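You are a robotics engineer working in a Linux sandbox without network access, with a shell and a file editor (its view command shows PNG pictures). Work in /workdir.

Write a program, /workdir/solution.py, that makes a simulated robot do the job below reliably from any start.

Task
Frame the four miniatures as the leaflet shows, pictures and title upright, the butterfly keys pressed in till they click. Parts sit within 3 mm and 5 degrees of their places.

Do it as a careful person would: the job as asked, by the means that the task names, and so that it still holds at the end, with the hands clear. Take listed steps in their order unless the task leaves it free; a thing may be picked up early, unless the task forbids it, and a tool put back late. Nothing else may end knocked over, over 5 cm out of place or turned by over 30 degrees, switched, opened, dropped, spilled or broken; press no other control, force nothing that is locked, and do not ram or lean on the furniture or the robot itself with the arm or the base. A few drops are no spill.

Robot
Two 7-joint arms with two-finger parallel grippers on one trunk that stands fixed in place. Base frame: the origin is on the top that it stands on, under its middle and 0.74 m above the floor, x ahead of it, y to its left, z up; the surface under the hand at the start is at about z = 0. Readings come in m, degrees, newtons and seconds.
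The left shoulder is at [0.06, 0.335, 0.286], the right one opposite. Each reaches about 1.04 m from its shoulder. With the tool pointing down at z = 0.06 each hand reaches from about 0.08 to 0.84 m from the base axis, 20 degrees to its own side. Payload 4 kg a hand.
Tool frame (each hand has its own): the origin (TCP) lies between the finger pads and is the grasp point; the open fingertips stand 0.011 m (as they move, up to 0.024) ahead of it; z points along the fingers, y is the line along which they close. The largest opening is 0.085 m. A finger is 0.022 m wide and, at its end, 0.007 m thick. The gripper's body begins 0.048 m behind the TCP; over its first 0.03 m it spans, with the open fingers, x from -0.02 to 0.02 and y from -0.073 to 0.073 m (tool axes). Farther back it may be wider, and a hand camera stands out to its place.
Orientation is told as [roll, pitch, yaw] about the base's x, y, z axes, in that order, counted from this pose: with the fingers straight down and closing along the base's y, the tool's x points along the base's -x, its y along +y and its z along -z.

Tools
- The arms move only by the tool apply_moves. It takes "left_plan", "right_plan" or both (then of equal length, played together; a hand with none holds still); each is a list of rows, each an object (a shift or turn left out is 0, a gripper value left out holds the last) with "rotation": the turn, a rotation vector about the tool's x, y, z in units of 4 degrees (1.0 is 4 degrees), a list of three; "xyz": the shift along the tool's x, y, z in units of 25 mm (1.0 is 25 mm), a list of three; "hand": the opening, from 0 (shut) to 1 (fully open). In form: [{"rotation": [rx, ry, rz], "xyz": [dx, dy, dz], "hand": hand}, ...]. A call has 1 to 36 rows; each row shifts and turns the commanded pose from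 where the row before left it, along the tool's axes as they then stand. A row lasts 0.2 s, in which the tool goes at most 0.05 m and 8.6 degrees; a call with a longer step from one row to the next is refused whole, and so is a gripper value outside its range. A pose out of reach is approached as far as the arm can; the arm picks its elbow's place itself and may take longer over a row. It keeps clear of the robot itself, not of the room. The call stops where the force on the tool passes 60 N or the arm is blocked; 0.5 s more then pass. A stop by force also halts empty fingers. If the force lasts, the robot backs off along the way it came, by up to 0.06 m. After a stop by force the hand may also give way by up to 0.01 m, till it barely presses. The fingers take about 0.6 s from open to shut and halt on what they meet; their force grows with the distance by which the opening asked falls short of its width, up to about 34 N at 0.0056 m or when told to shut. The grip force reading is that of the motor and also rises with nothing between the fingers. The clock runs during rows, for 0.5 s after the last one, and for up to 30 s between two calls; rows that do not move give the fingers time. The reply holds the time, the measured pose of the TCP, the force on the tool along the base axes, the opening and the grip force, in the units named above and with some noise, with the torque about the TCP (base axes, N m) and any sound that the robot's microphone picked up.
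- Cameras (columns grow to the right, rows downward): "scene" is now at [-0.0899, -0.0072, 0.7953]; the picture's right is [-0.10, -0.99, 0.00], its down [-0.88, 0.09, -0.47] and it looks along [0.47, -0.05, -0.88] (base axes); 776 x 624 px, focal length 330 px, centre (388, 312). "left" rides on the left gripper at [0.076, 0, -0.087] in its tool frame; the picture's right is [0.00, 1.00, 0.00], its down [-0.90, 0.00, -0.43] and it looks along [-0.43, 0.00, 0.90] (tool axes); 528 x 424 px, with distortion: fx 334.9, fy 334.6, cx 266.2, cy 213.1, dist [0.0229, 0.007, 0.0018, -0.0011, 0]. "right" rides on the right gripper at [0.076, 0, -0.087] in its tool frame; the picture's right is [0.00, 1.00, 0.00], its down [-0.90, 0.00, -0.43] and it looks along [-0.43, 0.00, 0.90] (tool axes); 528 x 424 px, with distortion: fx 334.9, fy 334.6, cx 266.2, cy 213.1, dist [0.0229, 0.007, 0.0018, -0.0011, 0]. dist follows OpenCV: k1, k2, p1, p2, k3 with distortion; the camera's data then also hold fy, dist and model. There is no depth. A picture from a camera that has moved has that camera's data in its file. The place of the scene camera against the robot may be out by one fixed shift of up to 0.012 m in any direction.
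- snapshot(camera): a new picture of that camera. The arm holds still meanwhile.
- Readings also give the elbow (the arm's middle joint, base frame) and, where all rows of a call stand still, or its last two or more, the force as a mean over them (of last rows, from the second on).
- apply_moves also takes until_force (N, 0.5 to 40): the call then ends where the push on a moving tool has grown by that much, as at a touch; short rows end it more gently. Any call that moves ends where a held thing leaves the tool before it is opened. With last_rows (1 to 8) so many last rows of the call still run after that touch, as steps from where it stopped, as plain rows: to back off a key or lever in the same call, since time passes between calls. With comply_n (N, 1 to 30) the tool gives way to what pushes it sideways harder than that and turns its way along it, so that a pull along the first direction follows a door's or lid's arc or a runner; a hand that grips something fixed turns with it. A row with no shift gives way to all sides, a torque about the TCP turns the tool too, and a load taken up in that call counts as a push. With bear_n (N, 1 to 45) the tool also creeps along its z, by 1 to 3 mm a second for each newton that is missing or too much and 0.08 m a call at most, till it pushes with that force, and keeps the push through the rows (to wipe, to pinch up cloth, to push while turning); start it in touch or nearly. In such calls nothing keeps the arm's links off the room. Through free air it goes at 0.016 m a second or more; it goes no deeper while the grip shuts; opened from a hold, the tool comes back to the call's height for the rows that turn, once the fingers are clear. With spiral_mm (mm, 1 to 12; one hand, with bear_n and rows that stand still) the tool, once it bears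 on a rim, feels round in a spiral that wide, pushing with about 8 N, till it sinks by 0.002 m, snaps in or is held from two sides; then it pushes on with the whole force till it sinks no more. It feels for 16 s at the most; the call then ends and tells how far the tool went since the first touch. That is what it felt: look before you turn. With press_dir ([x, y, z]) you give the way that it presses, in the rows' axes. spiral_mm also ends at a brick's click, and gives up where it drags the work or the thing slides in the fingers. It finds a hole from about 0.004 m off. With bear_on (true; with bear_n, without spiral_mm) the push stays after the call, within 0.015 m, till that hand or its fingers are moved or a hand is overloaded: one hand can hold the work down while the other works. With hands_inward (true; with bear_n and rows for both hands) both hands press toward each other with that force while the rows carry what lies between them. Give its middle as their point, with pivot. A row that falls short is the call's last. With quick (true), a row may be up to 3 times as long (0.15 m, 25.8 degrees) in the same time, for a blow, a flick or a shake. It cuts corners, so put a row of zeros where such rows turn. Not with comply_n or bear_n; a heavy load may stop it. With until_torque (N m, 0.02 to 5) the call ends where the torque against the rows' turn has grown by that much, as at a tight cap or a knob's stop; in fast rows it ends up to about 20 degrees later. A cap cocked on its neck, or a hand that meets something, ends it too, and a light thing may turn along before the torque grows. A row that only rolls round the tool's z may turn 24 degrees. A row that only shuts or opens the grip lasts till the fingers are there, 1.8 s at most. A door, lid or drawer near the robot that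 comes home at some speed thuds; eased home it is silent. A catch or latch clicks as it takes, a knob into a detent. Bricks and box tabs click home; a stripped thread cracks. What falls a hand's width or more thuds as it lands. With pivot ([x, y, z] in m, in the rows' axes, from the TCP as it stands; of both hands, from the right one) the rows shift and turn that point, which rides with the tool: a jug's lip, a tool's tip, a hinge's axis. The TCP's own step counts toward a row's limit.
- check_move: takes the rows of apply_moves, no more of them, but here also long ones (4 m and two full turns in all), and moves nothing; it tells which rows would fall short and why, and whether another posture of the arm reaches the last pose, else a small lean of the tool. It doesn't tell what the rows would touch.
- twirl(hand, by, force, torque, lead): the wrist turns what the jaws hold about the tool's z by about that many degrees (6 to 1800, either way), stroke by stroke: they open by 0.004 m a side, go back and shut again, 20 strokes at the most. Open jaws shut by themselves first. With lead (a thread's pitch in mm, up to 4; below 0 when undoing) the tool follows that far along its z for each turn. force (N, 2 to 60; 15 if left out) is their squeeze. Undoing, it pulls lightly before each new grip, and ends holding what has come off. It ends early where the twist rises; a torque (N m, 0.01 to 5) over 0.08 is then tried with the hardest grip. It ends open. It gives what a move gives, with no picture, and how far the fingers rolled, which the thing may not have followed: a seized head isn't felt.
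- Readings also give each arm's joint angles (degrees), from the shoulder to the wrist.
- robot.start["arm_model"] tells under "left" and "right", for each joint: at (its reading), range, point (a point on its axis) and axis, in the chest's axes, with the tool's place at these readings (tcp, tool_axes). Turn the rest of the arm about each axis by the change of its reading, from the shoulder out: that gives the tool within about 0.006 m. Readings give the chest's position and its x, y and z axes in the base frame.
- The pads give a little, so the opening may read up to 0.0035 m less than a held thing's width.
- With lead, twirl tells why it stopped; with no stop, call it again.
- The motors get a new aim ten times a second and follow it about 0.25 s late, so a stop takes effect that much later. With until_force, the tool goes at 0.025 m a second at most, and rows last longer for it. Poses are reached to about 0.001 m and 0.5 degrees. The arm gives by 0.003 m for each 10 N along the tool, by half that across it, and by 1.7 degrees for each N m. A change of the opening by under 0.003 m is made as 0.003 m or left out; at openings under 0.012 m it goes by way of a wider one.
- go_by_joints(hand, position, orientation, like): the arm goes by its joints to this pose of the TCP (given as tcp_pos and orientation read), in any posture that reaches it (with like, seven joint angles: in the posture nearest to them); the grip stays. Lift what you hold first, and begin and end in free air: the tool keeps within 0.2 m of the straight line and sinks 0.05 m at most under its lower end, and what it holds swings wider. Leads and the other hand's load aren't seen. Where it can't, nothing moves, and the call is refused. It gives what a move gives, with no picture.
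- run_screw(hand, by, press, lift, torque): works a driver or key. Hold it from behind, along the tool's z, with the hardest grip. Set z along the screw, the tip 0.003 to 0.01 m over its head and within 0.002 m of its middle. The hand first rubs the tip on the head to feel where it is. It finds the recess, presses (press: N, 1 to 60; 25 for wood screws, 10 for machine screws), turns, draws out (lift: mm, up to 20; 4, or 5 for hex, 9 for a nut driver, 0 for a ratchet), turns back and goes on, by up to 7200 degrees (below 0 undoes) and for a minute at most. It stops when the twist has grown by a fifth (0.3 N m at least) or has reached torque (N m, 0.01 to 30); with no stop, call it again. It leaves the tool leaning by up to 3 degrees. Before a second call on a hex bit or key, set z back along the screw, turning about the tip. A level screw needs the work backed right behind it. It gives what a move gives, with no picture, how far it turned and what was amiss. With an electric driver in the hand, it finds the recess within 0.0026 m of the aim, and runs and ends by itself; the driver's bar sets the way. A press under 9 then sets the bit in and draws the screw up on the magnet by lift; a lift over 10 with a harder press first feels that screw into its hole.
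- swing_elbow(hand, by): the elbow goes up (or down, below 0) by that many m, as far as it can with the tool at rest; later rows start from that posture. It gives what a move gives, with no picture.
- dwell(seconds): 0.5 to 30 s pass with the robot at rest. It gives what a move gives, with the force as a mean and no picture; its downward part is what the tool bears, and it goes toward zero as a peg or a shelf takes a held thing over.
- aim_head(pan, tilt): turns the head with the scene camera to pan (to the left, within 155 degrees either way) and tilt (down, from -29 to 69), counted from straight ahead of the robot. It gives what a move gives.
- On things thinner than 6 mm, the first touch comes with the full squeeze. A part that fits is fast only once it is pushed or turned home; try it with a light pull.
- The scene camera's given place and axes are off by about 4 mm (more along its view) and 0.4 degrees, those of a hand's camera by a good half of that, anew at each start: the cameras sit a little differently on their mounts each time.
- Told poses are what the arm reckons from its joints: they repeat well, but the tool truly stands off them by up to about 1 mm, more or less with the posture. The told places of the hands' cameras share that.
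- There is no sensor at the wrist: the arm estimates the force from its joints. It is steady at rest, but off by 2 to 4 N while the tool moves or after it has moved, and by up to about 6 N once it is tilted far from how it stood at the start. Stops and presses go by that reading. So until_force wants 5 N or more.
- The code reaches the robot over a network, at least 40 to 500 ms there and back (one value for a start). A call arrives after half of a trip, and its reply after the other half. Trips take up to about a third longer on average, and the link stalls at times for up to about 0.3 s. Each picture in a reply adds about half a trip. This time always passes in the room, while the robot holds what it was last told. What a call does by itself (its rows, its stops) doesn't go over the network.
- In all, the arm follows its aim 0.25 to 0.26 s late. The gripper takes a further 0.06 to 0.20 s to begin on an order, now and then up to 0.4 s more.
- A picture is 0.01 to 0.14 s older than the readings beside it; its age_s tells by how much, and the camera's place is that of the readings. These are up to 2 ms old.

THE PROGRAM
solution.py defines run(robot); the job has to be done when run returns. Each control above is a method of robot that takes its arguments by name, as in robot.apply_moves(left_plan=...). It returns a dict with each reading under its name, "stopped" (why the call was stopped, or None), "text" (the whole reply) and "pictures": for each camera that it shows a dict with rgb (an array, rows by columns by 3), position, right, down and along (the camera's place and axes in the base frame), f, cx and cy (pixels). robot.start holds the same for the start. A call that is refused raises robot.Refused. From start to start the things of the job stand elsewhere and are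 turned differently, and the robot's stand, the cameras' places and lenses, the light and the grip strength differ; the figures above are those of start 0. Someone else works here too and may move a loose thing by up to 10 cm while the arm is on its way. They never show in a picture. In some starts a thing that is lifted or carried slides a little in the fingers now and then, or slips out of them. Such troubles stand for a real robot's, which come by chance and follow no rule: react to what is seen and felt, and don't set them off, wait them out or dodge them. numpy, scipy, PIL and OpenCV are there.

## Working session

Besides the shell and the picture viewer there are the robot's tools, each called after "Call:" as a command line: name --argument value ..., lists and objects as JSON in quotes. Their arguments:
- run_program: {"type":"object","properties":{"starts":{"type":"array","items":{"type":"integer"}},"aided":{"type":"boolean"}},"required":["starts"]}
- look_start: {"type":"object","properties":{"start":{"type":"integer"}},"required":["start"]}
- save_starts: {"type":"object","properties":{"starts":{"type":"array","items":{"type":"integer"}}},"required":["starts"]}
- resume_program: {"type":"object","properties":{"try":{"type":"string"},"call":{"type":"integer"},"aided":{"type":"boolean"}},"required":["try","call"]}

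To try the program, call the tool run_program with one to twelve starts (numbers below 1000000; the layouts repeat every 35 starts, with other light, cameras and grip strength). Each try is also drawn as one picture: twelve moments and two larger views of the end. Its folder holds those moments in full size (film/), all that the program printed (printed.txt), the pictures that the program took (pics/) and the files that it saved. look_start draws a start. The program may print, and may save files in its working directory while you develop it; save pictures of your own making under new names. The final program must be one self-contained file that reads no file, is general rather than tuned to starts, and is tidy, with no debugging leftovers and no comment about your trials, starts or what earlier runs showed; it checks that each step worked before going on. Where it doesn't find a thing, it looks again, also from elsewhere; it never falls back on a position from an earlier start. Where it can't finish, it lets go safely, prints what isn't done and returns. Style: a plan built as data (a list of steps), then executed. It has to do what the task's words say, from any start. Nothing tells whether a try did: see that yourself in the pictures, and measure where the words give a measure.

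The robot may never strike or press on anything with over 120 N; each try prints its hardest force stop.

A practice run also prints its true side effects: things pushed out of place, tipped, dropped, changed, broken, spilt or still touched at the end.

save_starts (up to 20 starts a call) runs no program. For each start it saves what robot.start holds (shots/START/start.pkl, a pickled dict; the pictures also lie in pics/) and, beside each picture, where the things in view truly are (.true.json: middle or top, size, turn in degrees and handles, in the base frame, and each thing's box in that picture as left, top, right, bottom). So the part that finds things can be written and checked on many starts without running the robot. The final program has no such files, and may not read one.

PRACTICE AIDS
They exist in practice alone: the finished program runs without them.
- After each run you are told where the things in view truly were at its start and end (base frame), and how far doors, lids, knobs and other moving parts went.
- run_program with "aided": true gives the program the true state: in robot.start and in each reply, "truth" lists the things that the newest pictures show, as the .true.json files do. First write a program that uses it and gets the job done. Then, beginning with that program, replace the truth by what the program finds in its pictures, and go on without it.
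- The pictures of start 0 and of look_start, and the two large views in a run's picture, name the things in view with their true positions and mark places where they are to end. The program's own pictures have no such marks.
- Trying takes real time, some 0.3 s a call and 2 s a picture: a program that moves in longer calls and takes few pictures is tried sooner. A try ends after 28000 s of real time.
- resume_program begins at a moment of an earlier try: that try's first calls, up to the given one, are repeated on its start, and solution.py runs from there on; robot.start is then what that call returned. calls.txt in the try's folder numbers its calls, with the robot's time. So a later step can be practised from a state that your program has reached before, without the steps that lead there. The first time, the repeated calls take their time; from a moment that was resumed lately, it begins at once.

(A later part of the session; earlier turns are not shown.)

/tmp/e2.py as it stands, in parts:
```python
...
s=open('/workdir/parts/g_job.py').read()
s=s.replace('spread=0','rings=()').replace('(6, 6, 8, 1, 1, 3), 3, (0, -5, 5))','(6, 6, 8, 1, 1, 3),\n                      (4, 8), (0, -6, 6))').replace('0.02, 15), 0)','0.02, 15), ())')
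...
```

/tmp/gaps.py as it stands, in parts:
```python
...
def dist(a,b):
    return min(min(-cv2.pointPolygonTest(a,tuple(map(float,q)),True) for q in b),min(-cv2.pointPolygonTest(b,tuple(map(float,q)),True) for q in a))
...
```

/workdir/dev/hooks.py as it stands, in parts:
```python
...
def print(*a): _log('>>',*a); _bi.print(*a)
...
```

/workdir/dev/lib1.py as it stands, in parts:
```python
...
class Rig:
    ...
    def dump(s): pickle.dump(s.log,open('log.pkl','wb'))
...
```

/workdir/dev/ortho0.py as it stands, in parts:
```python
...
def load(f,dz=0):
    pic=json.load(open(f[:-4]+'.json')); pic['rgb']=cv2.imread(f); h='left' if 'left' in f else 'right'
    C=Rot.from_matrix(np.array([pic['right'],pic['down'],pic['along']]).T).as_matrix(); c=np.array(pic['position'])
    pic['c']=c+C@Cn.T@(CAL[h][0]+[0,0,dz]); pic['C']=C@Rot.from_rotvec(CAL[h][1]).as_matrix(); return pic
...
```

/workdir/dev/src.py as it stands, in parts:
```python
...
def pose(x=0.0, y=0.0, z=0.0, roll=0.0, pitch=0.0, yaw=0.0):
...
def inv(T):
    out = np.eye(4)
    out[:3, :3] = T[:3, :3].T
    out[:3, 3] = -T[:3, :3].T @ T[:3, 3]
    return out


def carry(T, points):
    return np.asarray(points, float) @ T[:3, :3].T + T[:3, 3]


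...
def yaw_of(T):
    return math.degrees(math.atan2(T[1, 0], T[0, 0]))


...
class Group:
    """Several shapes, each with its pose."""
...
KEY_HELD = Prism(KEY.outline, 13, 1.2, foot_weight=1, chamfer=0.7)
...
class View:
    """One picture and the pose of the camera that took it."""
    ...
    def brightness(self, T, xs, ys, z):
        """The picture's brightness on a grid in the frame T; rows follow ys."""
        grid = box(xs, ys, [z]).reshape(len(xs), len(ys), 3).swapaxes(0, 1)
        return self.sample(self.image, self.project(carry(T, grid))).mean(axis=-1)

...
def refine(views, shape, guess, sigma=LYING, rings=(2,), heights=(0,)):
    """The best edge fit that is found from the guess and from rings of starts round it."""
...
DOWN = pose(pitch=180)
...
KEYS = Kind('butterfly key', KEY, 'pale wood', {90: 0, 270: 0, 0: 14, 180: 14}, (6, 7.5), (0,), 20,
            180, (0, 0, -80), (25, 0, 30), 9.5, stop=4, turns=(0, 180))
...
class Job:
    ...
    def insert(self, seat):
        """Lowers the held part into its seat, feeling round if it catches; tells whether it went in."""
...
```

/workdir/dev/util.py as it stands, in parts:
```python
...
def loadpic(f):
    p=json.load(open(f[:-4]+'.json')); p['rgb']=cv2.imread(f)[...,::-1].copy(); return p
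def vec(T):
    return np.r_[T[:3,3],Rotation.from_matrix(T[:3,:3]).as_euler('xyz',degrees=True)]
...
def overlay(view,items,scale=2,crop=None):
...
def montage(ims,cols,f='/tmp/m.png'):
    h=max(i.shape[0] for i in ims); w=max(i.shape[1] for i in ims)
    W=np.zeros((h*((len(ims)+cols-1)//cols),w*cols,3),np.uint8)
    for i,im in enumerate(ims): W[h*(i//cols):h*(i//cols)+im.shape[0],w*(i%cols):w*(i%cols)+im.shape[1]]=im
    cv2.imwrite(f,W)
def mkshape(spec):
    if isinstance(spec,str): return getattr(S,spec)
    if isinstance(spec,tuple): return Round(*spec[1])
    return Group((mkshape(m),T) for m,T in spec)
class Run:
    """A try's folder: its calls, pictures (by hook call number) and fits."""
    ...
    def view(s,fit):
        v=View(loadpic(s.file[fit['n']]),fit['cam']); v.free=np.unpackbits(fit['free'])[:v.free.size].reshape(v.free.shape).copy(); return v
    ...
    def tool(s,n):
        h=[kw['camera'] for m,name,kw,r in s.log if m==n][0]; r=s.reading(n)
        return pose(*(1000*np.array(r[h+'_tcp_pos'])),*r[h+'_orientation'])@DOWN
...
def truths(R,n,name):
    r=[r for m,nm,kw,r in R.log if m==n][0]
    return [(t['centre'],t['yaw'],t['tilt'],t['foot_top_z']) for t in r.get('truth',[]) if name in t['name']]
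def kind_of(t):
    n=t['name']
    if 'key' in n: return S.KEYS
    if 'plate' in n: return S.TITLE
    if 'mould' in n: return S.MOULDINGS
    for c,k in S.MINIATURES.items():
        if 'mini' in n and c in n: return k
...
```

View /tmp/m.png

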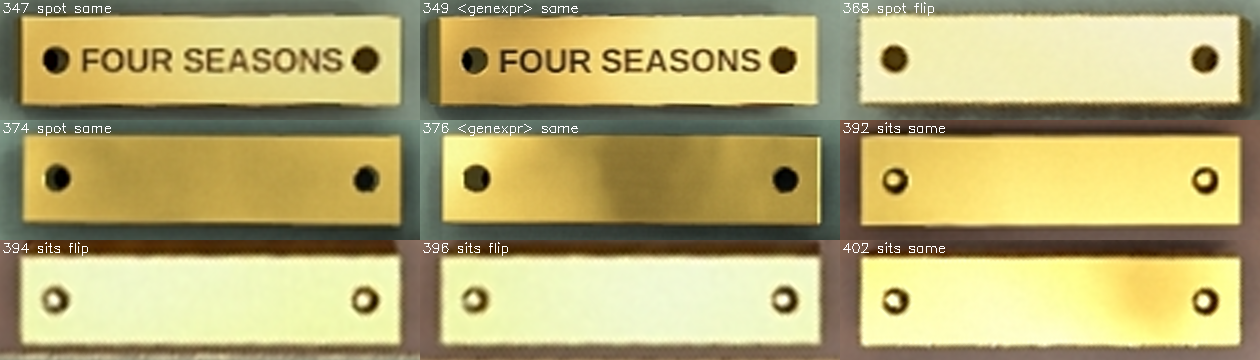

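```bash
cd /workdir; cat > /tmp/pl2.py <<'E'
import sys; sys.path.insert(0,'/workdir/dev')
from util import *
R=Run('011_start1')
ims=[]
for f in R.fits:
    if f['n'] in(354,359,385) and f['who']=='held_pose':
        v=R.view(f); print(f['n'],vec(f['pose']),truths(R,f['n'],'plate'), vec(R.tool(f['n'])))
        ims.append(overlay(v,[(mkshape(f['shape']),f['pose'],(0,0,255))],2)[200:848,200:860])
montage(ims,3)
print([r['text'] for n,nm,kw,r in R.log if n==356])
E
python3 /tmp/pl2.py; grep -n ">>" runs/011_start11/log.txt | head -3; grep "MOULDING" runs/011_start11/log.txt | cut -c1-170 | head -40
```

```text
354 [ 278.07 -101.24   64.73    0.1    -0.02  -90.03] [([0.279, -0.105, 0.065], -90.0, 0, [0.061, 0.07])] [ 278.7 -105.    91.   179.9    0.2   90. ]
359 [ 277.93 -101.29   65.17    0.1     0.02  -90.36] [([0.279, -0.105, 0.066], -90.0, 0, [0.062, 0.071])] [ 278.4 -105.    91.5  179.9    0.2   89.9]
385 [278.36 -36.03  64.87  -0.09  -0.11  89.93] [([0.279, -0.035, 0.069], 90.0, 180, [0.064, 0.073])] [ 278.5  -27.1   93.7 -179.9  -19.8  -90. ]
["time_s: 674.1\nleft_tcp_pos: [0.1934, 0.6965, 0.3699]\nleft_orientation: [0.1, 0.0, -110.2]\nleft_wrist_force: [1.3, 0.4, 0.1]\nleft_torque: [-0.01, 0.07, -0.05]\nleft_grip_width: 0.0\nleft_finger_force: 20.5\nleft_joint angles: [-68.3, 10.3, 2.4, 83.3, -0.6, 86.3, 0.9]\nleft_elbow: [0.0831, 0.4019, 0.6999]\nright_tcp_pos: [0.2488, -0.0746, 0.076]\nright_orientation: [0.1, -0.2, -90.1]\nright_wrist_force: [-0.8, -1.4, 2.3]\nright_torque: [0.3, -0.2, -0.05]\nright_grip_width: 0.018\nright_finger_force: 25.7\nright_joint angles: [25.3, 30.9, -37.9, 127.5, 36.2, 32.6, -0.7]\nright_elbow: [0.2552, -0.2448, 0.649]\nright joints allow a turn about the tool's z of: [280.0, -210.0]\nchest position: [-0.0, -0.0001, 0.2858]\nchest axes: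 [[1.0, 0.0, 0.0], [0.0, 1.0, 0.0], [0.0, 0.0, 1.0]]\nhead pan, tilt: [-4.4, 64.0]\nstopped in row 8 (right hand): the force on the tool changed by as much as was asked; the commanded pose now lies on the row's line, as far along as the tool got"]
114:>> fit the blue miniature: the blue miniature is no longer where it was
409:>> fit the pinned moulding: no moulding could be made out from near
682:>> fit the pinned moulding: no moulding could be made out from near
     fit survey MOULDING [223.0, 33.4, 0.0, 0.0, 0.0, 176.0] d [0.0, 0.0, 0.0, 0.0, 0.0, 0.0] sup 0.00 seen 0.00
     fit survey MOULDING [133.0, 144.4, 0.0, 0.0, 0.0, 24.0] d [0.0, 0.0, 0.0, 0.0, 0.0, 0.0] sup 0.00 seen 0.00
     fit inspect MOULDING [222.46, 38.01, -0.0, -0.0, -0.0, 177.03] d [0.86, -4.57, -0.0, -0.0, -0.0, 1.03] sup 0.95 seen 0.56
     fit inspect MOULDING [132.03, 148.07, -0.0, -0.0, 0.0, 25.02] d [0.61, 3.75, -0.0, -0.0, 0.0, 1.02] sup 0.95 seen 0.62
     fit spot MOULDING [223.14, 37.77, -0.0, 0.0, 0.0, 177.04] d [-0.69, 0.2, -0.0, 0.0, 0.0, 0.04] sup 0.89 seen 1.00
     fit spot MOULDING [132.03, 148.07, -0.0, -0.0, 0.0, 25.02] d [-0.46, -0.06, -0.0, -0.0, 0.0, 1.02] sup 0.95 seen 0.62
     fit inspect MOULDING [223.2, 37.39, -0.0, 0.0, 0.0, 177.07] d [-0.08, 0.38, -0.0, 0.0, -0.0, 0.03] sup 0.91 seen 0.70
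     fit spot MOULDING [132.66, 147.68, 0.0, -0.0, 0.0, 25.03] d [-1.64, 0.3, 0.0, -0.0, 0.0, 1.03] sup 0.77 seen 1.00
     fit spot MOULDING [223.2, 37.39, -0.0, 0.0, -0.0, 177.07] d [1.1, 0.44, -0.0, 0.0, -0.0, 0.07] sup 0.91 seen 0.70
     fit spot MOULDING [222.86, 69.45, 0.0, -0.0, -0.0, -2.94] d [0.67, 2.45, 0.0, -0.0, -0.0, 0.06] sup 0.47 seen 0.82
     fit inspect MOULDING [131.92, 148.24, -0.0, -0.0, 0.0, 25.0] d [-0.43, 0.83, -0.0, -0.0, 0.0, -0.03] sup 0.96 seen 0.62
     fit spot MOULDING [222.82, 37.67, 0.0, 0.0, 0.0, 177.0] d [0.39, -0.25, 0.0, 0.0, 0.0, -0.0] sup 0.90 seen 1.00
     fit spot MOULDING [131.92, 148.24, -0.0, -0.0, 0.0, 25.0] d [-1.83, -1.04, -0.0, -0.0, 0.0, 1.0] sup 0.96 seen 0.62
     fit inspect MOULDING [223.89, 36.42, -0.0, 0.0, 0.0, 177.04] d [-1.14, 1.18, -0.0, 0.0, -0.0, 0.04] sup 0.92 seen 0.70
     fit spot MOULDING [133.42, 146.87, -0.0, 0.0, 0.0, 25.08] d [-0.32, 1.1, -0.0, 0.0, 0.0, 1.08] sup 0.74 seen 1.00
     fit spot MOULDING [223.89, 36.42, -0.0, 0.0, -0.0, 177.04] d [0.35, -0.71, -0.0, 0.0, -0.0, 0.04] sup 0.92 seen 0.70
     fit spot MOULDING [223.46, 68.5, -0.0, 0.0, -0.0, -2.98] d [1.44, 1.37, -0.0, 0.0, -0.0, 0.02] sup 0.47 seen 0.82
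     fit inspect MOULDING [132.27, 147.86, -0.0, -0.0, 0.0, 25.14] d [-0.62, 1.38, -0.0, -0.0, 0.0, 0.06] sup 0.96 seen 0.61
     fit spot MOULDING [223.51, 37.46, 0.0, 0.0, 0.0, 177.18] d [0.44, -1.01, 0.0, 0.0, 0.0, 0.18] sup 0.90 seen 1.00
     fit spot MOULDING [132.27, 147.86, -0.0, -0.0, 0.0, 25.14] d [-1.9, -0.37, -0.0, -0.0, 0.0, 1.14] sup 0.96 seen 0.61
     fit inspect MOULDING [222.66, 36.97, -0.0, -0.0, 0.0, 177.09] d [0.82, 0.53, -0.0, -0.0, -0.0, -0.09] sup 0.91 seen 0.69
     fit spot MOULDING [132.24, 147.15, 0.0, 0.0, 0.0, 24.93] d [-0.32, -0.63, 0.0, 0.0, 0.0, 0.93] sup 0.74 seen 1.00
     fit spot MOULDING [222.66, 36.97, -0.0, -0.0, -0.0, 177.09] d [-0.39, 0.58, -0.0, -0.0, -0.0, 0.09] sup 0.91 seen 0.69
     fit spot MOULDING [221.93, 69.04, 0.0, -0.0, 0.0, -2.93] d [1.75, 2.3, 0.0, -0.0, 0.0, 0.07] sup 0.46 seen 0.82
     fit inspect MOULDING [131.89, 148.02, -0.0, -0.0, 0.0, 25.06] d [0.05, 0.94, -0.0, -0.0, 0.0, 0.13] sup 0.95 seen 0.62
     fit spot MOULDING [223.01, 37.75, -0.0, 0.0, 0.0, 177.06] d [-0.3, -0.8, -0.0, 0.0, 0.0, 0.06] sup 0.91 seen 1.00
     fit spot MOULDING [131.89, 148.02, -0.0, -0.0, 0.0, 25.06] d [-1.28, -1.06, -0.0, -0.0, 0.0, 1.06] sup 0.95 seen 0.62
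     fit inspect MOULDING [223.37, 36.56, -0.0, -0.0, 0.0, 177.06] d [-0.42, 1.17, -0.0, -0.0, -0.0, -0.0] sup 0.92 seen 0.70
     fit spot MOULDING [132.84, 146.85, 0.0, -0.0, 0.0, 25.02] d [1.31, 0.6, 0.0, -0.0, 0.0, 1.02] sup 0.75 seen 1.00
     fit spot MOULDING [223.39, 36.56, -0.0, -0.0, -0.0, 177.06] d [0.84, -1.04, -0.0, -0.0, -0.0, 0.06] sup 0.91 seen 0.70
     fit spot MOULDING [217.13, 68.92, -0.0, 0.0, -0.0, -2.95] d [-0.39, 1.91, -0.0, 0.0, -0.0, 0.05] sup 0.45 seen 0.84
     fit inspect MOULDING [131.88, 148.07, -0.0, -0.0, 0.0, 25.02] d [-0.36, 1.52, -0.0, -0.0, -0.0, 0.0] sup 0.97 seen 0.62
     fit spot MOULDING [222.95, 37.54, -0.0, 0.0, 0.0, 177.02] d [0.49, -0.96, -0.0, 0.0, 0.0, 0.02] sup 0.91 seen 1.00
     fit spot MOULDING [131.88, 148.07, -0.0, -0.0, -0.0, 25.02] d [-1.77, -0.34, -0.0, -0.0, -0.0, 1.02] sup 0.97 seen 0.62
     fit inspect MOULDING [223.25, 36.75, -0.0, 0.0, 0.0, 177.09] d [-0.34, 0.78, -0.0, 0.0, -0.0, 0.07] sup 0.92 seen 0.70
     fit spot MOULDING [132.58, 147.01, -0.0, -0.0, 0.0, 25.04] d [1.13, 0.8, -0.0, -0.0, 0.0, 1.04] sup 0.76 seen 1.00
     fit spot MOULDING [223.27, 36.74, -0.0, 0.0, -0.0, 177.09] d [0.95, -1.16, -0.0, 0.0, -0.0, 0.09] sup 0.92 seen 0.70
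     fit spot MOULDING [221.63, 68.87, -0.0, -0.0, -0.0, -2.92] d [4.12, 2.04, -0.0, -0.0, -0.0, 0.08] sup 0.47 seen 0.82
     fit inspect MOULDING [132.26, 148.11, -0.0, -0.0, 0.0, 24.99] d [0.17, 1.14, -0.0, -0.0, 0.0, -0.05] sup 0.96 seen 0.62
     fit spot MOULDING [223.21, 37.61, -0.0, 0.0, 0.0, 176.99] d [0.11, -0.86, -0.0, 0.0, 0.0, -0.01] sup 0.90 seen 1.00
```

View /tmp/m.png

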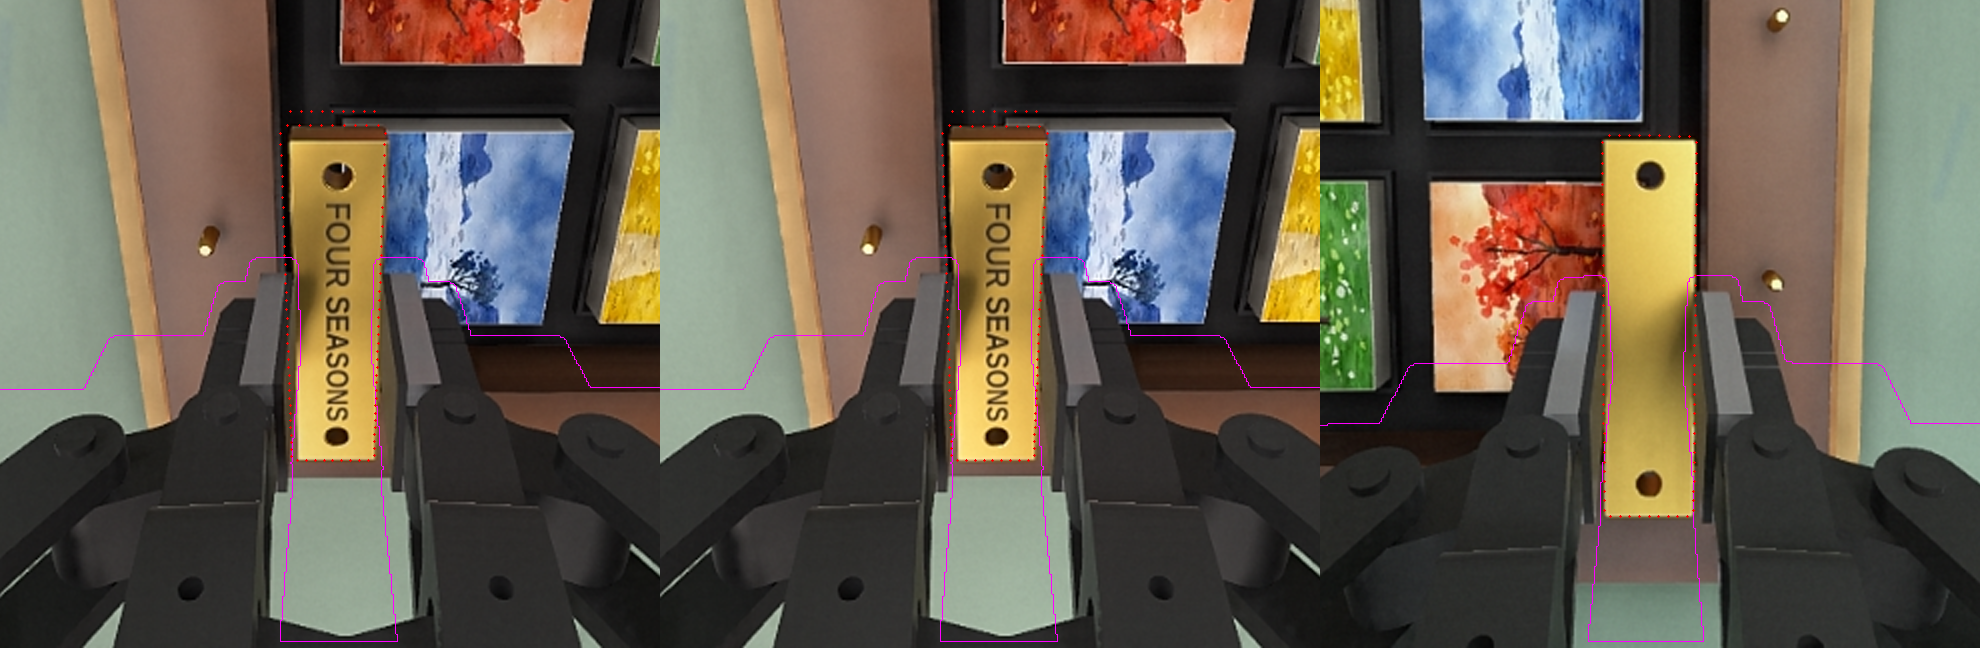

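```bash
cd /workdir; ls runs/011_start11/pics | grep scene | head; python3 - <<'E'
import sys; sys.path.insert(0,'/workdir/dev')
from util import *
R=Run('011_start11')
f=[f for f in R.fits if f['who']=='survey'][-1]
v=R.view(f)
cv2.imwrite('/tmp/m.png',overlay(v,[(mkshape(g['shape']),g['pose'],(0,0,255)) for g in R.fits if g['who']=='survey' and g['n']==f['n']],2))
for g in R.fits:
    if g['who']=='survey': print(g['n'],g['shape'],vec(g['pose']),g['support'],g['seen'])
E
```

```text
000_scene.json
000_scene.png
001_scene.json
001_scene.png
028_scene.json
028_scene.png
19 MOULDING [223.   33.4   0.    0.    0.  176. ] 0.0 0.0
19 MOULDING [133.  144.4   0.    0.    0.   24. ] 0.0 0.0
19 MINIATURE [196.  -92.6   0.    0.    0.   80. ] 0.0 0.0
19 MINIATURE [ 505.  -467.6    0.     0.     0.    80. ] 0.0 0.0
19 MINIATURE [ 409.  -566.6    0.     0.     0.    60. ] 0.0 0.0
19 MINIATURE [478.  -32.6   0.    0.    0.   20. ] 0.0 0.0
19 PLATE [ 466.  -675.6    0.     0.     0.   168. ] 0.0 0.0
19 KEY [360.  -49.6   0.    0.    0.   30. ] 0.0 0.0
19 KEY [ 316.  -115.6    0.     0.     0.    30. ] 0.0 0.0
19 KEY [162.  -19.6   0.    0.    0.   60. ] 0.0 0.0
19 KEY [404.   80.4   0.    0.    0.   90. ] 0.0 0.0
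```

View /tmp/m.png

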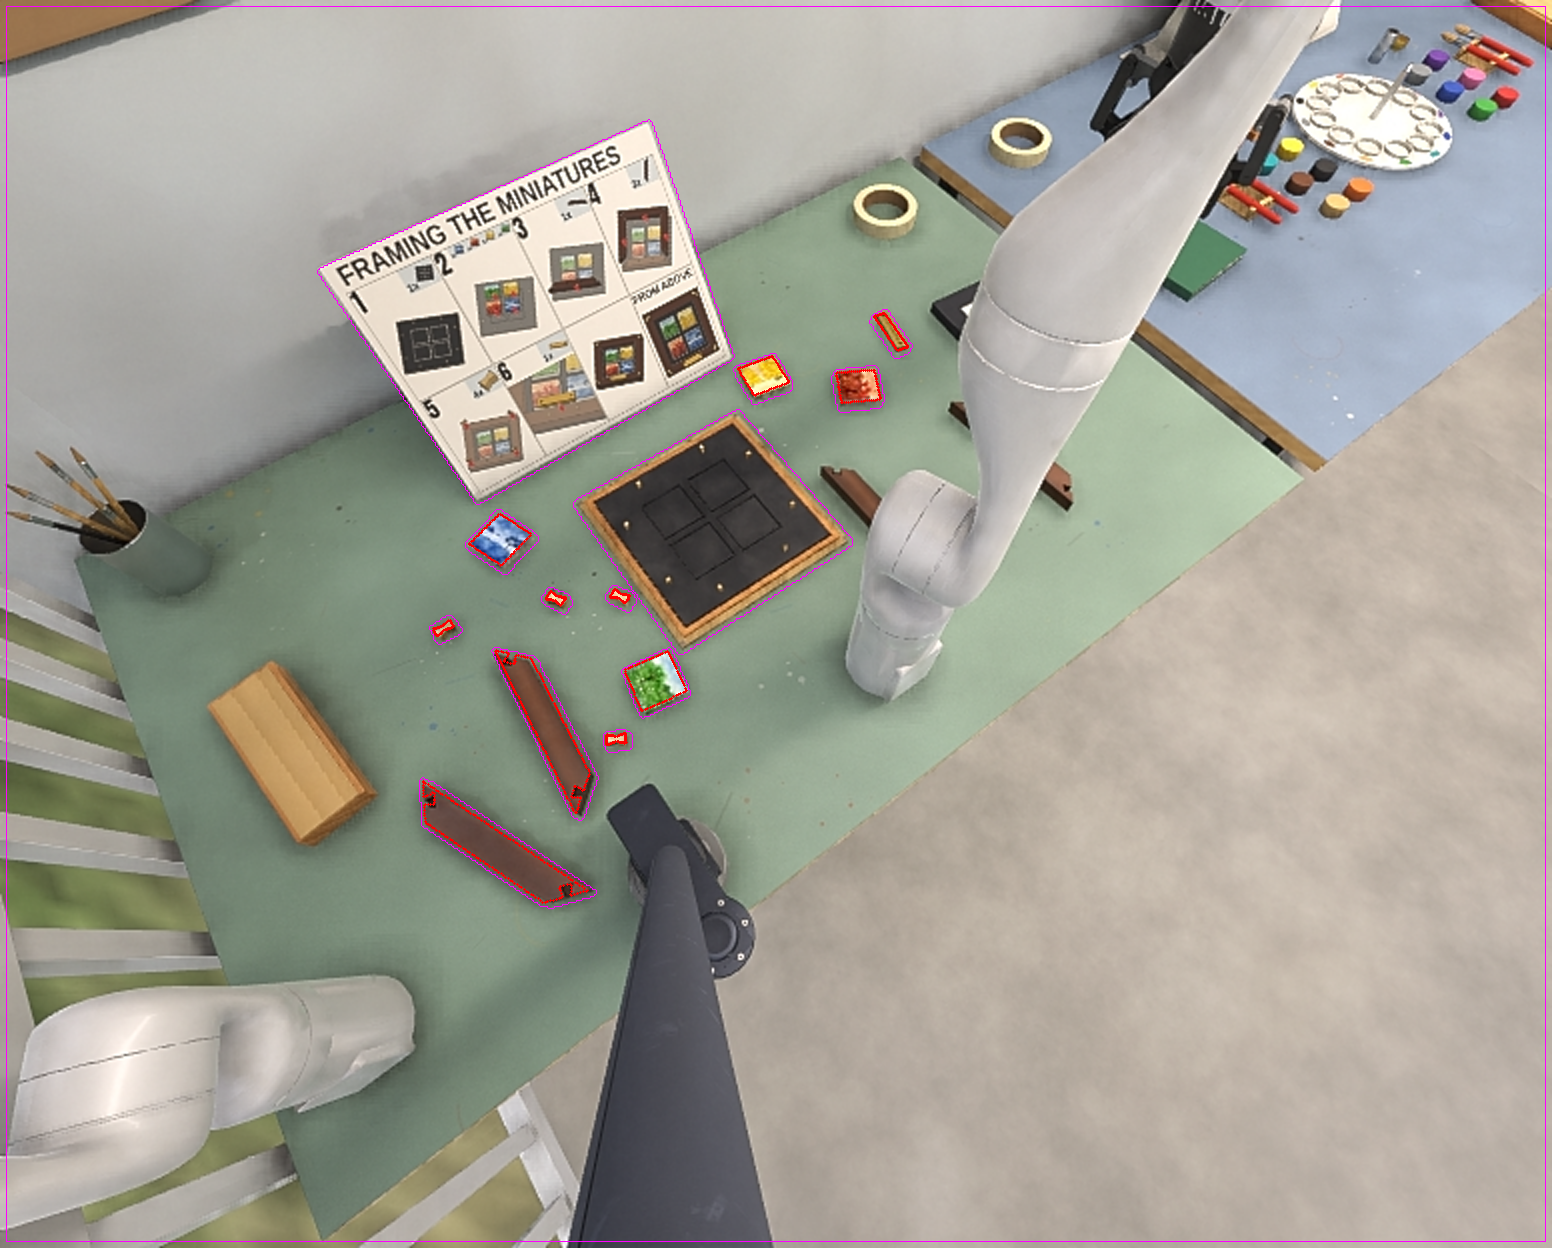

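```bash
cd /workdir; cat > /tmp/held.py <<'E'
import sys; sys.path.insert(0,'/workdir/dev')
from util import *
rows=[]
for d in sorted(os.listdir('/workdir/runs')):
    if d<'009' or not os.path.exists('/workdir/runs/'+d+'/fits.pkl'): continue
    R=Run(d); L={n:(nm,kw,r) for n,nm,kw,r in R.log}; done=set()
    for f in R.fits:
        if f['who']!='held_pose' or f['n'] in done: continue
        done.add(f['n'])
        spec=f['shape']
        if isinstance(spec,str): continue
        name,J=spec[0]
        if not isinstance(name,str): continue
        expected=f['guess']@J; sh=getattr(S,name)
        tr=[t for t in L[f['n']][2].get('truth',[]) if kind_of(t) and math.dist(np.array(t['centre'][:2])*1000,expected[:2,3])<20 and t['centre'][2]*1000>expected[2,3]-10]
        if not tr: continue
        t=tr[0]
        v=R.view(f)
        rows.append(dict(d=d,n=f['n'],name=name,expected=expected,tool=R.tool(f['n']),t=t,cam=f['cam'],free=f['free'],file=R.file[f['n']]))
        dz=(t['foot_top_z'][0]*1000-expected[2,3]); 
        if abs(dz)>1.6 or t['tilt']%180>1 or f['support']<0.7: print(d,f['n'],name,'dz %.1f'%dz,'tilt',t['tilt'],'sup %.2f'%f['support'],vec(inv(f['guess'])@f['pose']))
pickle.dump(rows,open('/tmp/held.pkl','wb')); print(len(rows))
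E
python3 /tmp/held.py
cat > /tmp/letters.py <<'E'
import sys; sys.path.insert(0,'/workdir/dev')
from util import *
out=[]
for d in sorted(os.listdir('/workdir/runs')):
    if d<'008' or not os.path.exists('/workdir/runs/'+d+'/fits.pkl'): continue
    try: R=Run(d)
    except Exception as e: continue
    L={n:(nm,kw,r) for n,nm,kw,r in R.log}; done=set()
    for f in R.fits:
        if f['shape']!='PLATE' or f['support']<0.55 or f['seen']<0.75 or f['n'] in done or L[f['n']][1]['camera']=='scene': continue
        tr=[t for t in L[f['n']][2].get('truth',[]) if 'plate' in t['name'] and math.dist(np.array(t['centre'][:2])*1000,f['pose'][:2,3])<4]
        if not tr: continue
        done.add(f['n']); v=R.view(f); T=f['pose']
        xs=np.arange(-26,26,0.4)
        band=v.brightness(T,xs,np.arange(-2,2.1,0.5),9).mean(axis=0); beside=v.brightness(T,xs,(-6,-5,5,6),9).mean(axis=0)
        r=band/(beside+1)
        gap=np.arange(-7.6,-6,0.4)
        wg=[v.brightness(U,gap,np.arange(-2,2.1,0.5),9).mean()/(v.brightness(U,gap,(-6,-5,5,6),9).mean()+1) for U in (T,T@pose(yaw=180))]
        if abs((yaw_of(T)-tr[0]['yaw']+180)%360-180)>90: wg=wg[::-1]
        out.append((r.mean(),np.median(abs(r-1)),tr[0]['tilt'],d,f['n'],beside.mean(),v.pose[2,3],*wg))
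out.sort(key=lambda o:o[1])
for o in out[:22]+out[-3:]: print('%.3f %.3f %d %s %d bright %.0f z %.0f gap %.2f %.2f'%o)
print(len(out), 'min gap margin', sorted(round(o[-2]-o[-1],3) for o in out if o[2]<90)[:8])
E
python3 /tmp/letters.py
```

```text
010_start1 97 MOULDING dz -1.0 tilt 0 sup 0.64 [-1.72  0.09 -0.03  0.    0.01  0.02]
010_start2 196 KEY dz 0.8 tilt 0 sup 0.59 [ 0.12  0.06 -0.   -0.03  0.    0.  ]
010_start2 216 KEY dz -0.3 tilt 0 sup 0.67 [-0.17  0.    0.   -0.01 -0.01  0.  ]
010_start3 798 KEY dz -0.1 tilt 0 sup 0.69 [ 0.97  0.03 -0.01  0.    0.02 -0.  ]
010_start4 139 MOULDING dz -3.5 tilt 1 sup 0.57 [-0.18 -0.19 -0.03  0.   -0.04 -0.37]
010_start4 169 MOULDING dz -1.6 tilt 0 sup 0.56 [ 1.43 -0.02 -0.01 -0.    0.01 -0.26]
010_start4 184 KEY dz -0.3 tilt 0 sup 0.67 [-0.33  0.02  0.   -0.   -0.01 -0.  ]
010_start4 208 KEY dz -0.2 tilt 0 sup 0.56 [ 0.54  0.   -0.    0.    0.01 -0.  ]
010_start4 248 KEY dz -2.0 tilt 0 sup 0.94 [-1.47  0.07 -0.   -0.01  0.   -0.  ]
010_start5 163 KEY dz 0.0 tilt 0 sup 0.52 [-0.43  0.01 -0.   -0.    0.   -0.  ]
010_start5 229 KEY dz 0.1 tilt 0 sup 0.56 [-0.07  0.    0.01  0.01 -0.01 -0.  ]
010_start6 114 MOULDING dz -0.5 tilt 0 sup 0.68 [ 1.12  0.08 -0.04  0.   -0.01 -0.18]
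010_start6 214 KEY dz -0.4 tilt 0 sup 0.59 [ 0.03  0.06 -0.   -0.    0.   -0.  ]
010_start7 189 KEY dz 0.0 tilt 0 sup 0.62 [-0.74  0.01  0.    0.   -0.   -0.  ]
010_start7 210 KEY dz 0.4 tilt 0 sup 0.64 [-0.43 -0.    0.    0.01 -0.01 -0.  ]
010_start8 174 KEY dz -0.4 tilt 0 sup 0.66 [-0.3   0.01 -0.   -0.01  0.01  0.  ]
010_start8 217 KEY dz 0.6 tilt 0 sup 0.58 [-1.   -0.03 -0.    0.01  0.01 -0.  ]
010_start8 237 KEY dz 0.2 tilt 0 sup 0.66 [-0.59  0.04  0.   -0.01 -0.01  0.  ]
011_start1 298 KEY_HELD dz -0.4 tilt 0 sup 0.67 [ 0.1   0.   -0.02  0.   -0.03 -0.  ]
011_start1 354 PLATE dz -3.8 tilt 0 sup 0.87 [-3.92 -0.67 -0.05  0.    0.08 -0.03]
011_start1 359 PLATE dz -3.2 tilt 0 sup 0.86 [ 0.05  0.15 -0.06 -0.    0.03 -0.24]
011_start10 168 KEY_HELD dz -0.2 tilt 0 sup 0.65 [-0.41  0.04 -0.01 -0.01 -0.02  0.  ]
011_start10 188 KEY_HELD dz 0.3 tilt 0 sup 0.63 [ 0.24  0.07 -0.   -0.   -0.01 -0.  ]
011_start10 208 KEY_HELD dz -0.3 tilt 1 sup 0.62 [ 0.12 -0.02 -0.   -0.02  0.    0.  ]
011_start12 183 KEY_HELD dz 0.5 tilt 1 sup 0.67 [ 0.12  0.01  0.   -0.01  0.02  0.  ]
011_start12 226 KEY_HELD dz -0.1 tilt 0 sup 0.68 [-0.47  0.03 -0.01  0.01  0.   -0.  ]
011_start3 59 MINIATURE dz -4.7 tilt 1 sup 0.63 [-2.35 -1.23 -0.02  0.01 -0.01 -0.1 ]
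011_start3 91 MOULDING dz -2.9 tilt 1 sup 0.61 [-0.79  0.31 -0.05 -0.   -0.05  0.05]
011_start3 190 KEY_HELD dz 0.7 tilt 0 sup 0.56 [-0.68  0.    0.01  0.    0.02 -0.  ]
011_start4 166 KEY_HELD dz -0.3 tilt 0 sup 0.69 [-0.68  0.   -0.02  0.   -0.02 -0.  ]
011_start6 114 MOULDING dz 0.3 tilt 0 sup 0.69 [ 1.67  0.13 -0.03  0.   -0.01 -0.02]
011_start6 134 MOULDING dz -9.2 tilt 5 sup 0.64 [ 5.61  0.03  0.01 -0.    0.01  0.54]
011_start6 164 KEY_HELD dz -0.5 tilt 1 sup 0.64 [-0.13 -0.   -0.01 -0.   -0.02  0.  ]
011_start6 184 KEY_HELD dz -0.2 tilt 0 sup 0.65 [ 0.12 -0.   -0.01  0.    0.01  0.  ]
011_start6 204 KEY_HELD dz 0.1 tilt 0 sup 0.70 [-0.13 -0.02 -0.01  0.01 -0.   -0.  ]
011_start9 163 KEY_HELD dz -0.7 tilt 0 sup 0.67 [-0.35  0.03 -0.01  0.   -0.01 -0.  ]
011_start9 183 KEY_HELD dz 0.1 tilt 0 sup 0.63 [-0.08  0.   -0.01  0.02 -0.01 -0.  ]
011_start9 203 KEY_HELD dz -0.5 tilt 0 sup 0.70 [ 0.15  0.03  0.   -0.01  0.01  0.  ]
011_start9 224 KEY_HELD dz 0.2 tilt 0 sup 0.56 [-0.11 -0.01 -0.   -0.    0.01  0.  ]
197
0.998 0.002 180 011_start1 396 bright 230 z 318 gap 1.00 1.00
0.998 0.003 180 011_start1 394 bright 226 z 318 gap 1.00 1.00
0.998 0.004 180 011_start1 392 bright 201 z 250 gap 0.99 1.00
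0.994 0.005 180 011_start1 368 bright 224 z 243 gap 0.99 0.99
0.985 0.011 180 011_start1 402 bright 221 z 265 gap 0.99 1.00
0.981 0.021 180 011_start1 376 bright 131 z 162 gap 0.98 1.00
0.978 0.024 180 011_start1 374 bright 142 z 213 gap 0.98 0.98
0.881 0.126 0 010_start2 270 bright 254 z 315 gap 0.96 0.90
0.870 0.133 0 010_start2 274 bright 251 z 315 gap 0.96 0.89
0.837 0.171 0 010_start2 272 bright 237 z 314 gap 0.97 0.88
0.816 0.188 0 011_start4 276 bright 224 z 278 gap 0.99 0.92
0.815 0.192 0 010_start6 296 bright 108 z 147 gap 0.95 0.87
0.818 0.192 0 010_start8 266 bright 223 z 316 gap 0.97 0.86
0.819 0.194 0 010_start2 276 bright 235 z 314 gap 0.97 0.87
0.816 0.196 0 010_start2 268 bright 210 z 229 gap 0.98 0.84
0.810 0.201 0 011_start9 259 bright 221 z 318 gap 0.97 0.85
0.811 0.205 0 010_start5 271 bright 111 z 193 gap 1.00 0.84
0.799 0.205 0 011_start4 252 bright 182 z 237 gap 1.00 0.91
0.797 0.211 0 011_start12 282 bright 251 z 274 gap 0.97 0.83
0.798 0.215 0 011_start6 262 bright 244 z 315 gap 0.95 0.84
0.789 0.218 0 009_start0 112 bright 145 z 189 gap 0.98 0.84
0.798 0.224 0 011_start9 257 bright 157 z 231 gap 0.98 0.82
0.721 0.279 0 011_start3 253 bright 195 z 135 gap 1.00 0.82
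0.726 0.281 0 011_start1 349 bright 189 z 143 gap 1.02 0.85
0.722 0.300 0 010_start7 248 bright 179 z 136 gap 0.98 0.73
105 min gap margin [np.float32(0.061), np.float32(0.074), np.float32(0.075), np.float32(0.077), np.float32(0.09), np.float32(0.091), np.float32(0.091), np.float32(0.091)]
```

```bash
cd /workdir; cat > /tmp/held2.py <<'E'
import sys; sys.path.insert(0,'/workdir/dev')
from util import *
from multiprocessing import Pool
rows=pickle.load(open('/tmp/held.pkl','rb'))
def work(r):
    v=View(loadpic(r['file']),r['cam']); v.free=np.unpackbits(r['free'])[:v.free.size].reshape(v.free.shape).copy()
    kind=kind_of(r['t']); expected,tool=r['expected'],r['tool']
    jaws = pose(yaw=90 * round(yaw_of(inv(expected) @ tool @ DOWN) / 90))
    shape = Group([(KEY_HELD if kind is KEYS else kind.shape, inv(jaws))])
    across, twist = (0.1, 0.03) if kind is KEYS else (2, 1.0)
    firm = refine([v], shape, expected @ jaws, (2, across, 0.1, 0.1, 0.1, twist), (1.5, 4))
    slid=[refine([v], shape, expected @ jaws@pose(z=z), (2, across, 2, 0.1, 1, twist), (2,)) for z in (-2,-4,-6)]
    swung = [refine([v], shape, expected @ jaws @ pose(pitch=pitch), (6, across, 5, 0.3, 10, twist), (3,), (0, -3, -6)) for pitch in (0, -6, 6)]
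    f=lambda s:(s.support,vec(inv(expected@jaws)@s.pose))
    t=r['t']; P=np.array([t['centre'][0]*1000,t['centre'][1]*1000,t['foot_top_z'][0]*1000])
    return dict(d=r['d'],n=r['n'],name=r['name'],true=carry(inv(expected@jaws),P),tilt=t['tilt'],firm=f(firm),slid=f(max(slid,key=lambda s:s.support)),swung=f(max(swung,key=lambda s:s.support)))
with Pool(2) as p: out=p.map(work,rows)
pickle.dump(out,open('/tmp/held2.pkl','wb'))
for name in('MINIATURE','MOULDING','KEY','PLATE'):
    o=[q for q in out if q['name'].startswith(name)]
    o.sort(key=lambda q:q['firm'][0]-max(q['slid'][0],q['swung'][0]))
    print(name,len(o))
    for q in o[:9]+[q for q in o[9:] if abs(q['true'][2])>1.5]:
        print(' ',q['d'][2:],q['n'],'true',q['true'].round(1),q['tilt'],*['| %.2f %s'%(q[k][0],q[k][1][[0,1,2,4]].round(1)) for k in('firm','slid','swung')])
E
time python3 /tmp/held2.py
```

```text
MINIATURE 64
  1_start3 59 true [-0.5  0.2 -4.7] 1 | 0.63 [-2.4 -1.2 -0.  -0. ] | 0.95 [-0.3  0.1 -4.5  0.2] | 0.95 [-0.3  0.1 -4.5  0.2]
  0_start8 47 true [-0.4  0.4  0.1] 0 | 0.74 [ 0.3 -0.1 -0.   0. ] | 0.97 [ 0.3 -0.1  0.3  1.3] | 0.97 [ 0.2 -0.1  0.3  1.3]
  0_start6 60 true [1.1 0.2 0.2] 0 | 0.72 [ 0.6  0.2 -0.1  0.1] | 0.92 [ 0.7 -0.  -0.2  1.3] | 0.94 [ 0.7 -0.1 -0.1  1.4]
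  0_start3 82 true [ 1.2 -0.1 -0.5] 0 | 0.74 [ 0.9  0.4 -0.1  0.1] | 0.93 [ 1.   0.3 -0.5  0.4] | 0.95 [ 1.4  0.2 -1.   0.1]
  1_start6 60 true [ 0.5 -0.  -0.6] 0 | 0.76 [ 0.2  0.2 -0.   0.1] | 0.95 [ 0.3 -0.1 -0.3  1. ] | 0.96 [ 0.2 -0.1 -0.2  1.1]
  1_start10 31 true [-0.2 -0.1  0.2] 0 | 0.73 [-0.1 -0.1 -0.1  0.1] | 0.92 [-0.1 -0.1 -0.2  0.8] | 0.92 [-0.2 -0.1 -0.1  0.9]
  0_start8 32 true [-0.2  0.  -0.7] 0 | 0.71 [ 0.5 -0.1 -0.1  0.1] | 0.90 [ 1.   0.2 -0.9  0.1] | 0.90 [ 1.   0.2 -0.9  0.1]
  1_start12 103 true [ 0.5 -0.2 -0.7] 0 | 0.73 [ 0.7  0.1 -0.1  0.1] | 0.91 [ 1.1  0.3 -0.8  0.3] | 0.91 [ 1.   0.3 -0.7  0.4]
  0_start4 106 true [ 0.7 -0.5  0.4] 0 | 0.76 [ 1.  -0.1 -0.   0.1] | 0.89 [ 0.7 -0.1 -0.   0.8] | 0.91 [0.3 0.1 0.5 1.2]
MOULDING 61
  1_start3 91 true [-0.6  0.7 -2.9] 1 | 0.61 [-0.8  0.3 -0.  -0. ] | 0.84 [-1.3  0.1 -2.2  1.2] | 0.85 [-1.4  0.  -2.2  1.3]
  0_start4 139 true [-0.6  0.8 -3.5] 1 | 0.57 [-0.2 -0.2 -0.  -0. ] | 0.80 [-0.8  0.1 -2.6  1.1] | 0.80 [-0.8  0.1 -2.6  1.2]
  0_start1 97 true [-2.1 -0.6 -1. ] 0 | 0.64 [-1.7  0.1 -0.   0. ] | 0.84 [-2.6  0.1 -1.6 -0. ] | 0.84 [-2.6  0.1 -1.6 -0.1]
  0_start4 169 true [ 0.4 -0.5 -1.6] 0 | 0.57 [ 1.4 -0.  -0.   0. ] | 0.74 [-0.2  0.1 -1.9  0.6] | 0.75 [-0.2  0.1 -1.9  0.6]
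  1_start6 134 true [ 5.  -0.4 -9.2] 5 | 0.64 [5.6 0.  0.  0. ] | 0.68 [-1.  -0.  -0.6 -4.3] | 0.77 [ 1.6  0.1  0.4 -5.5]
  0_start2 130 true [ 0.6  0.1 -0.8] 0 | 0.72 [ 1.   0.4 -0.   0. ] | 0.84 [ 1.6  0.5 -1.1 -0. ] | 0.84 [ 1.6  0.5 -1.  -0. ]
  0_start7 129 true [ 0.2 -0.3 -0.8] 0 | 0.77 [-0.2  0.  -0.1 -0. ] | 0.87 [-0.2  0.  -0.8 -0. ] | 0.87 [-0.2  0.  -0.7 -0. ]
  1_start6 149 true [-0.3 -0.  -0.5] 0 | 0.73 [ 0.8  0.2 -0.1 -0. ] | 0.83 [ 0.7  0.2 -1.2  0.2] | 0.83 [ 0.7  0.2 -1.1  0.2]
  1_start12 123 true [-0.5 -0.7 -0.1] 0 | 0.79 [-0.   0.1 -0.1 -0. ] | 0.88 [-0.1  0.1 -0.7 -0.2] | 0.88 [-0.1  0.1 -0.6 -0.2]
KEY 59
  1_start9 224 true [-0.1  0.5  0.2] 0 | 0.56 [-0.1 -0.  -0.   0. ] | 0.91 [-0.2  0.  -2.3  3.3] | 0.94 [-0.3  0.1 -2.4  4.2]
  0_start6 194 true [ 0.5  0.3 -0.3] 0 | 0.60 [ 0.  0. -0. -0.] | 0.85 [ 3.2 -0.  -4.2  2.4] | 0.95 [ 5.  -0.  -7.2  4.1]
  0_start6 234 true [-0.2 -0.5  0. ] 0 | 0.62 [0.2 0.  0.  0. ] | 0.89 [ 3.4  0.  -5.3  2.2] | 0.96 [ 4.6  0.  -7.2  3.8]
  1_start6 164 true [-0.4  0.8 -0.5] 1 | 0.64 [-0.1 -0.  -0.  -0. ] | 0.87 [ 3.1  0.  -4.4  2.4] | 0.96 [ 4.6  0.  -7.   4.1]
  0_start8 217 true [-0.6 -0.3  0.6] 0 | 0.64 [-0.3  0.   0.   0. ] | 0.91 [ 3.3 -0.  -6.1  2.4] | 0.96 [ 4.3 -0.  -7.9  3.7]
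  0_start3 775 true [0.2 0.2 0.4] 0 | 0.65 [ 0.3  0.  -0.   0. ] | 0.91 [ 1.   0.1 -1.  -1.7] | 0.96 [ 3.5  0.1 -5.2  3.7]
  0_start5 163 true [-0.4  0.2  0. ] 0 | 0.68 [-0.9  0.  -0.  -0. ] | 0.96 [ 1.8  0.  -4.5  2.8] | 0.98 [ 2.2  0.  -5.2  3.7]
  1_start1 298 true [ 0.5 -0.5 -0.4] 0 | 0.67 [ 0.1  0.  -0.  -0. ] | 0.87 [ 1.9  0.  -2.4 -1.5] | 0.97 [ 4.   0.  -6.1  3.3]
  1_start3 190 true [-0.5 -0.8  0.7] 0 | 0.56 [-0.7  0.   0.   0. ] | 0.80 [-0.6  0.1 -0.9  2.8] | 0.85 [-0.3  0.1 -3.2  4.3]
  0_start4 248 true [ 0.7 -0.3 -2. ] 0 | 0.77 [-0.8  0.1  0.   0. ] | 0.93 [ 2.4  0.1 -5.7  2.2] | 0.96 [ 3.   0.1 -6.9  3.3]
PLATE 13
  1_start1 385 true [ 0.5 -0.4 -0.9] 180 | 0.78 [-0.6  0.2  0.  -0. ] | 0.97 [ 0.3  0.3 -2.2 -1.4] | 0.98 [ 0.4  0.3 -2.4 -2. ]
  1_start6 253 true [-0.4  0.8 -0.1] 0 | 0.75 [ 0.  -0.4 -0.   0.1] | 0.90 [ 1.9  0.1 -2.9 -1.6] | 0.91 [ 2.2  0.  -3.4 -2.1]
  1_start9 250 true [-0.4  0.2 -0.4] 0 | 0.84 [-0.1  0.1 -0.1  0. ] | 0.96 [ 0.3  0.1 -0.9 -0. ] | 0.96 [ 0.3  0.1 -0.9 -0. ]
  1_start1 359 true [ 3.8  1.2 -3.2] 0 | 0.86 [ 0.   0.1 -0.1  0. ] | 0.94 [ 3.1  0.3 -2.7  1.1] | 0.91 [-2.9 -0.4  4.9  3.9]
  0_start5 278 true [ 0.3  0.4 -0.5] 0 | 0.79 [ 0.   0.3 -0.1  0.1] | 0.85 [ 1.8 -0.1 -2.9 -1.6] | 0.85 [ 2.3 -0.1 -3.6 -2.2]
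  1_start12 269 true [ 0.4 -0.5  0.1] 1 | 0.87 [ 0.1  0.4 -0.1  0.1] | 0.93 [ 0.7  0.4 -1.1 -0.5] | 0.88 [-4.4 -0.8  4.1  0.6]
  1_start1 354 true [-0.2  0.2 -3.8] 0 | 0.87 [-3.9 -0.7 -0.   0.1] | 0.93 [-1.2 -0.7  1.5 -1.4] | 0.90 [-0.4 -0.1 -6.  -4.7]
  0_start2 261 true [ 1.3  0.1 -0.6] 0 | 0.84 [-0.6 -0.  -0.1  0.1] | 0.89 [-0.1 -0.1 -0.9 -0.3] | 0.89 [-0.1 -0.1 -0.9 -0.3]
  1_start4 261 true [-0.8 -0.4  0.1] 0 | 0.91 [-0.8  0.  -0.1  0.1] | 0.94 [-0.3  0.  -0.8 -0.3] | 0.94 [-0.4  0.  -0.8 -0.3]
real	0m47.007s
user	1m27.623s
sys	0m0.665s
```

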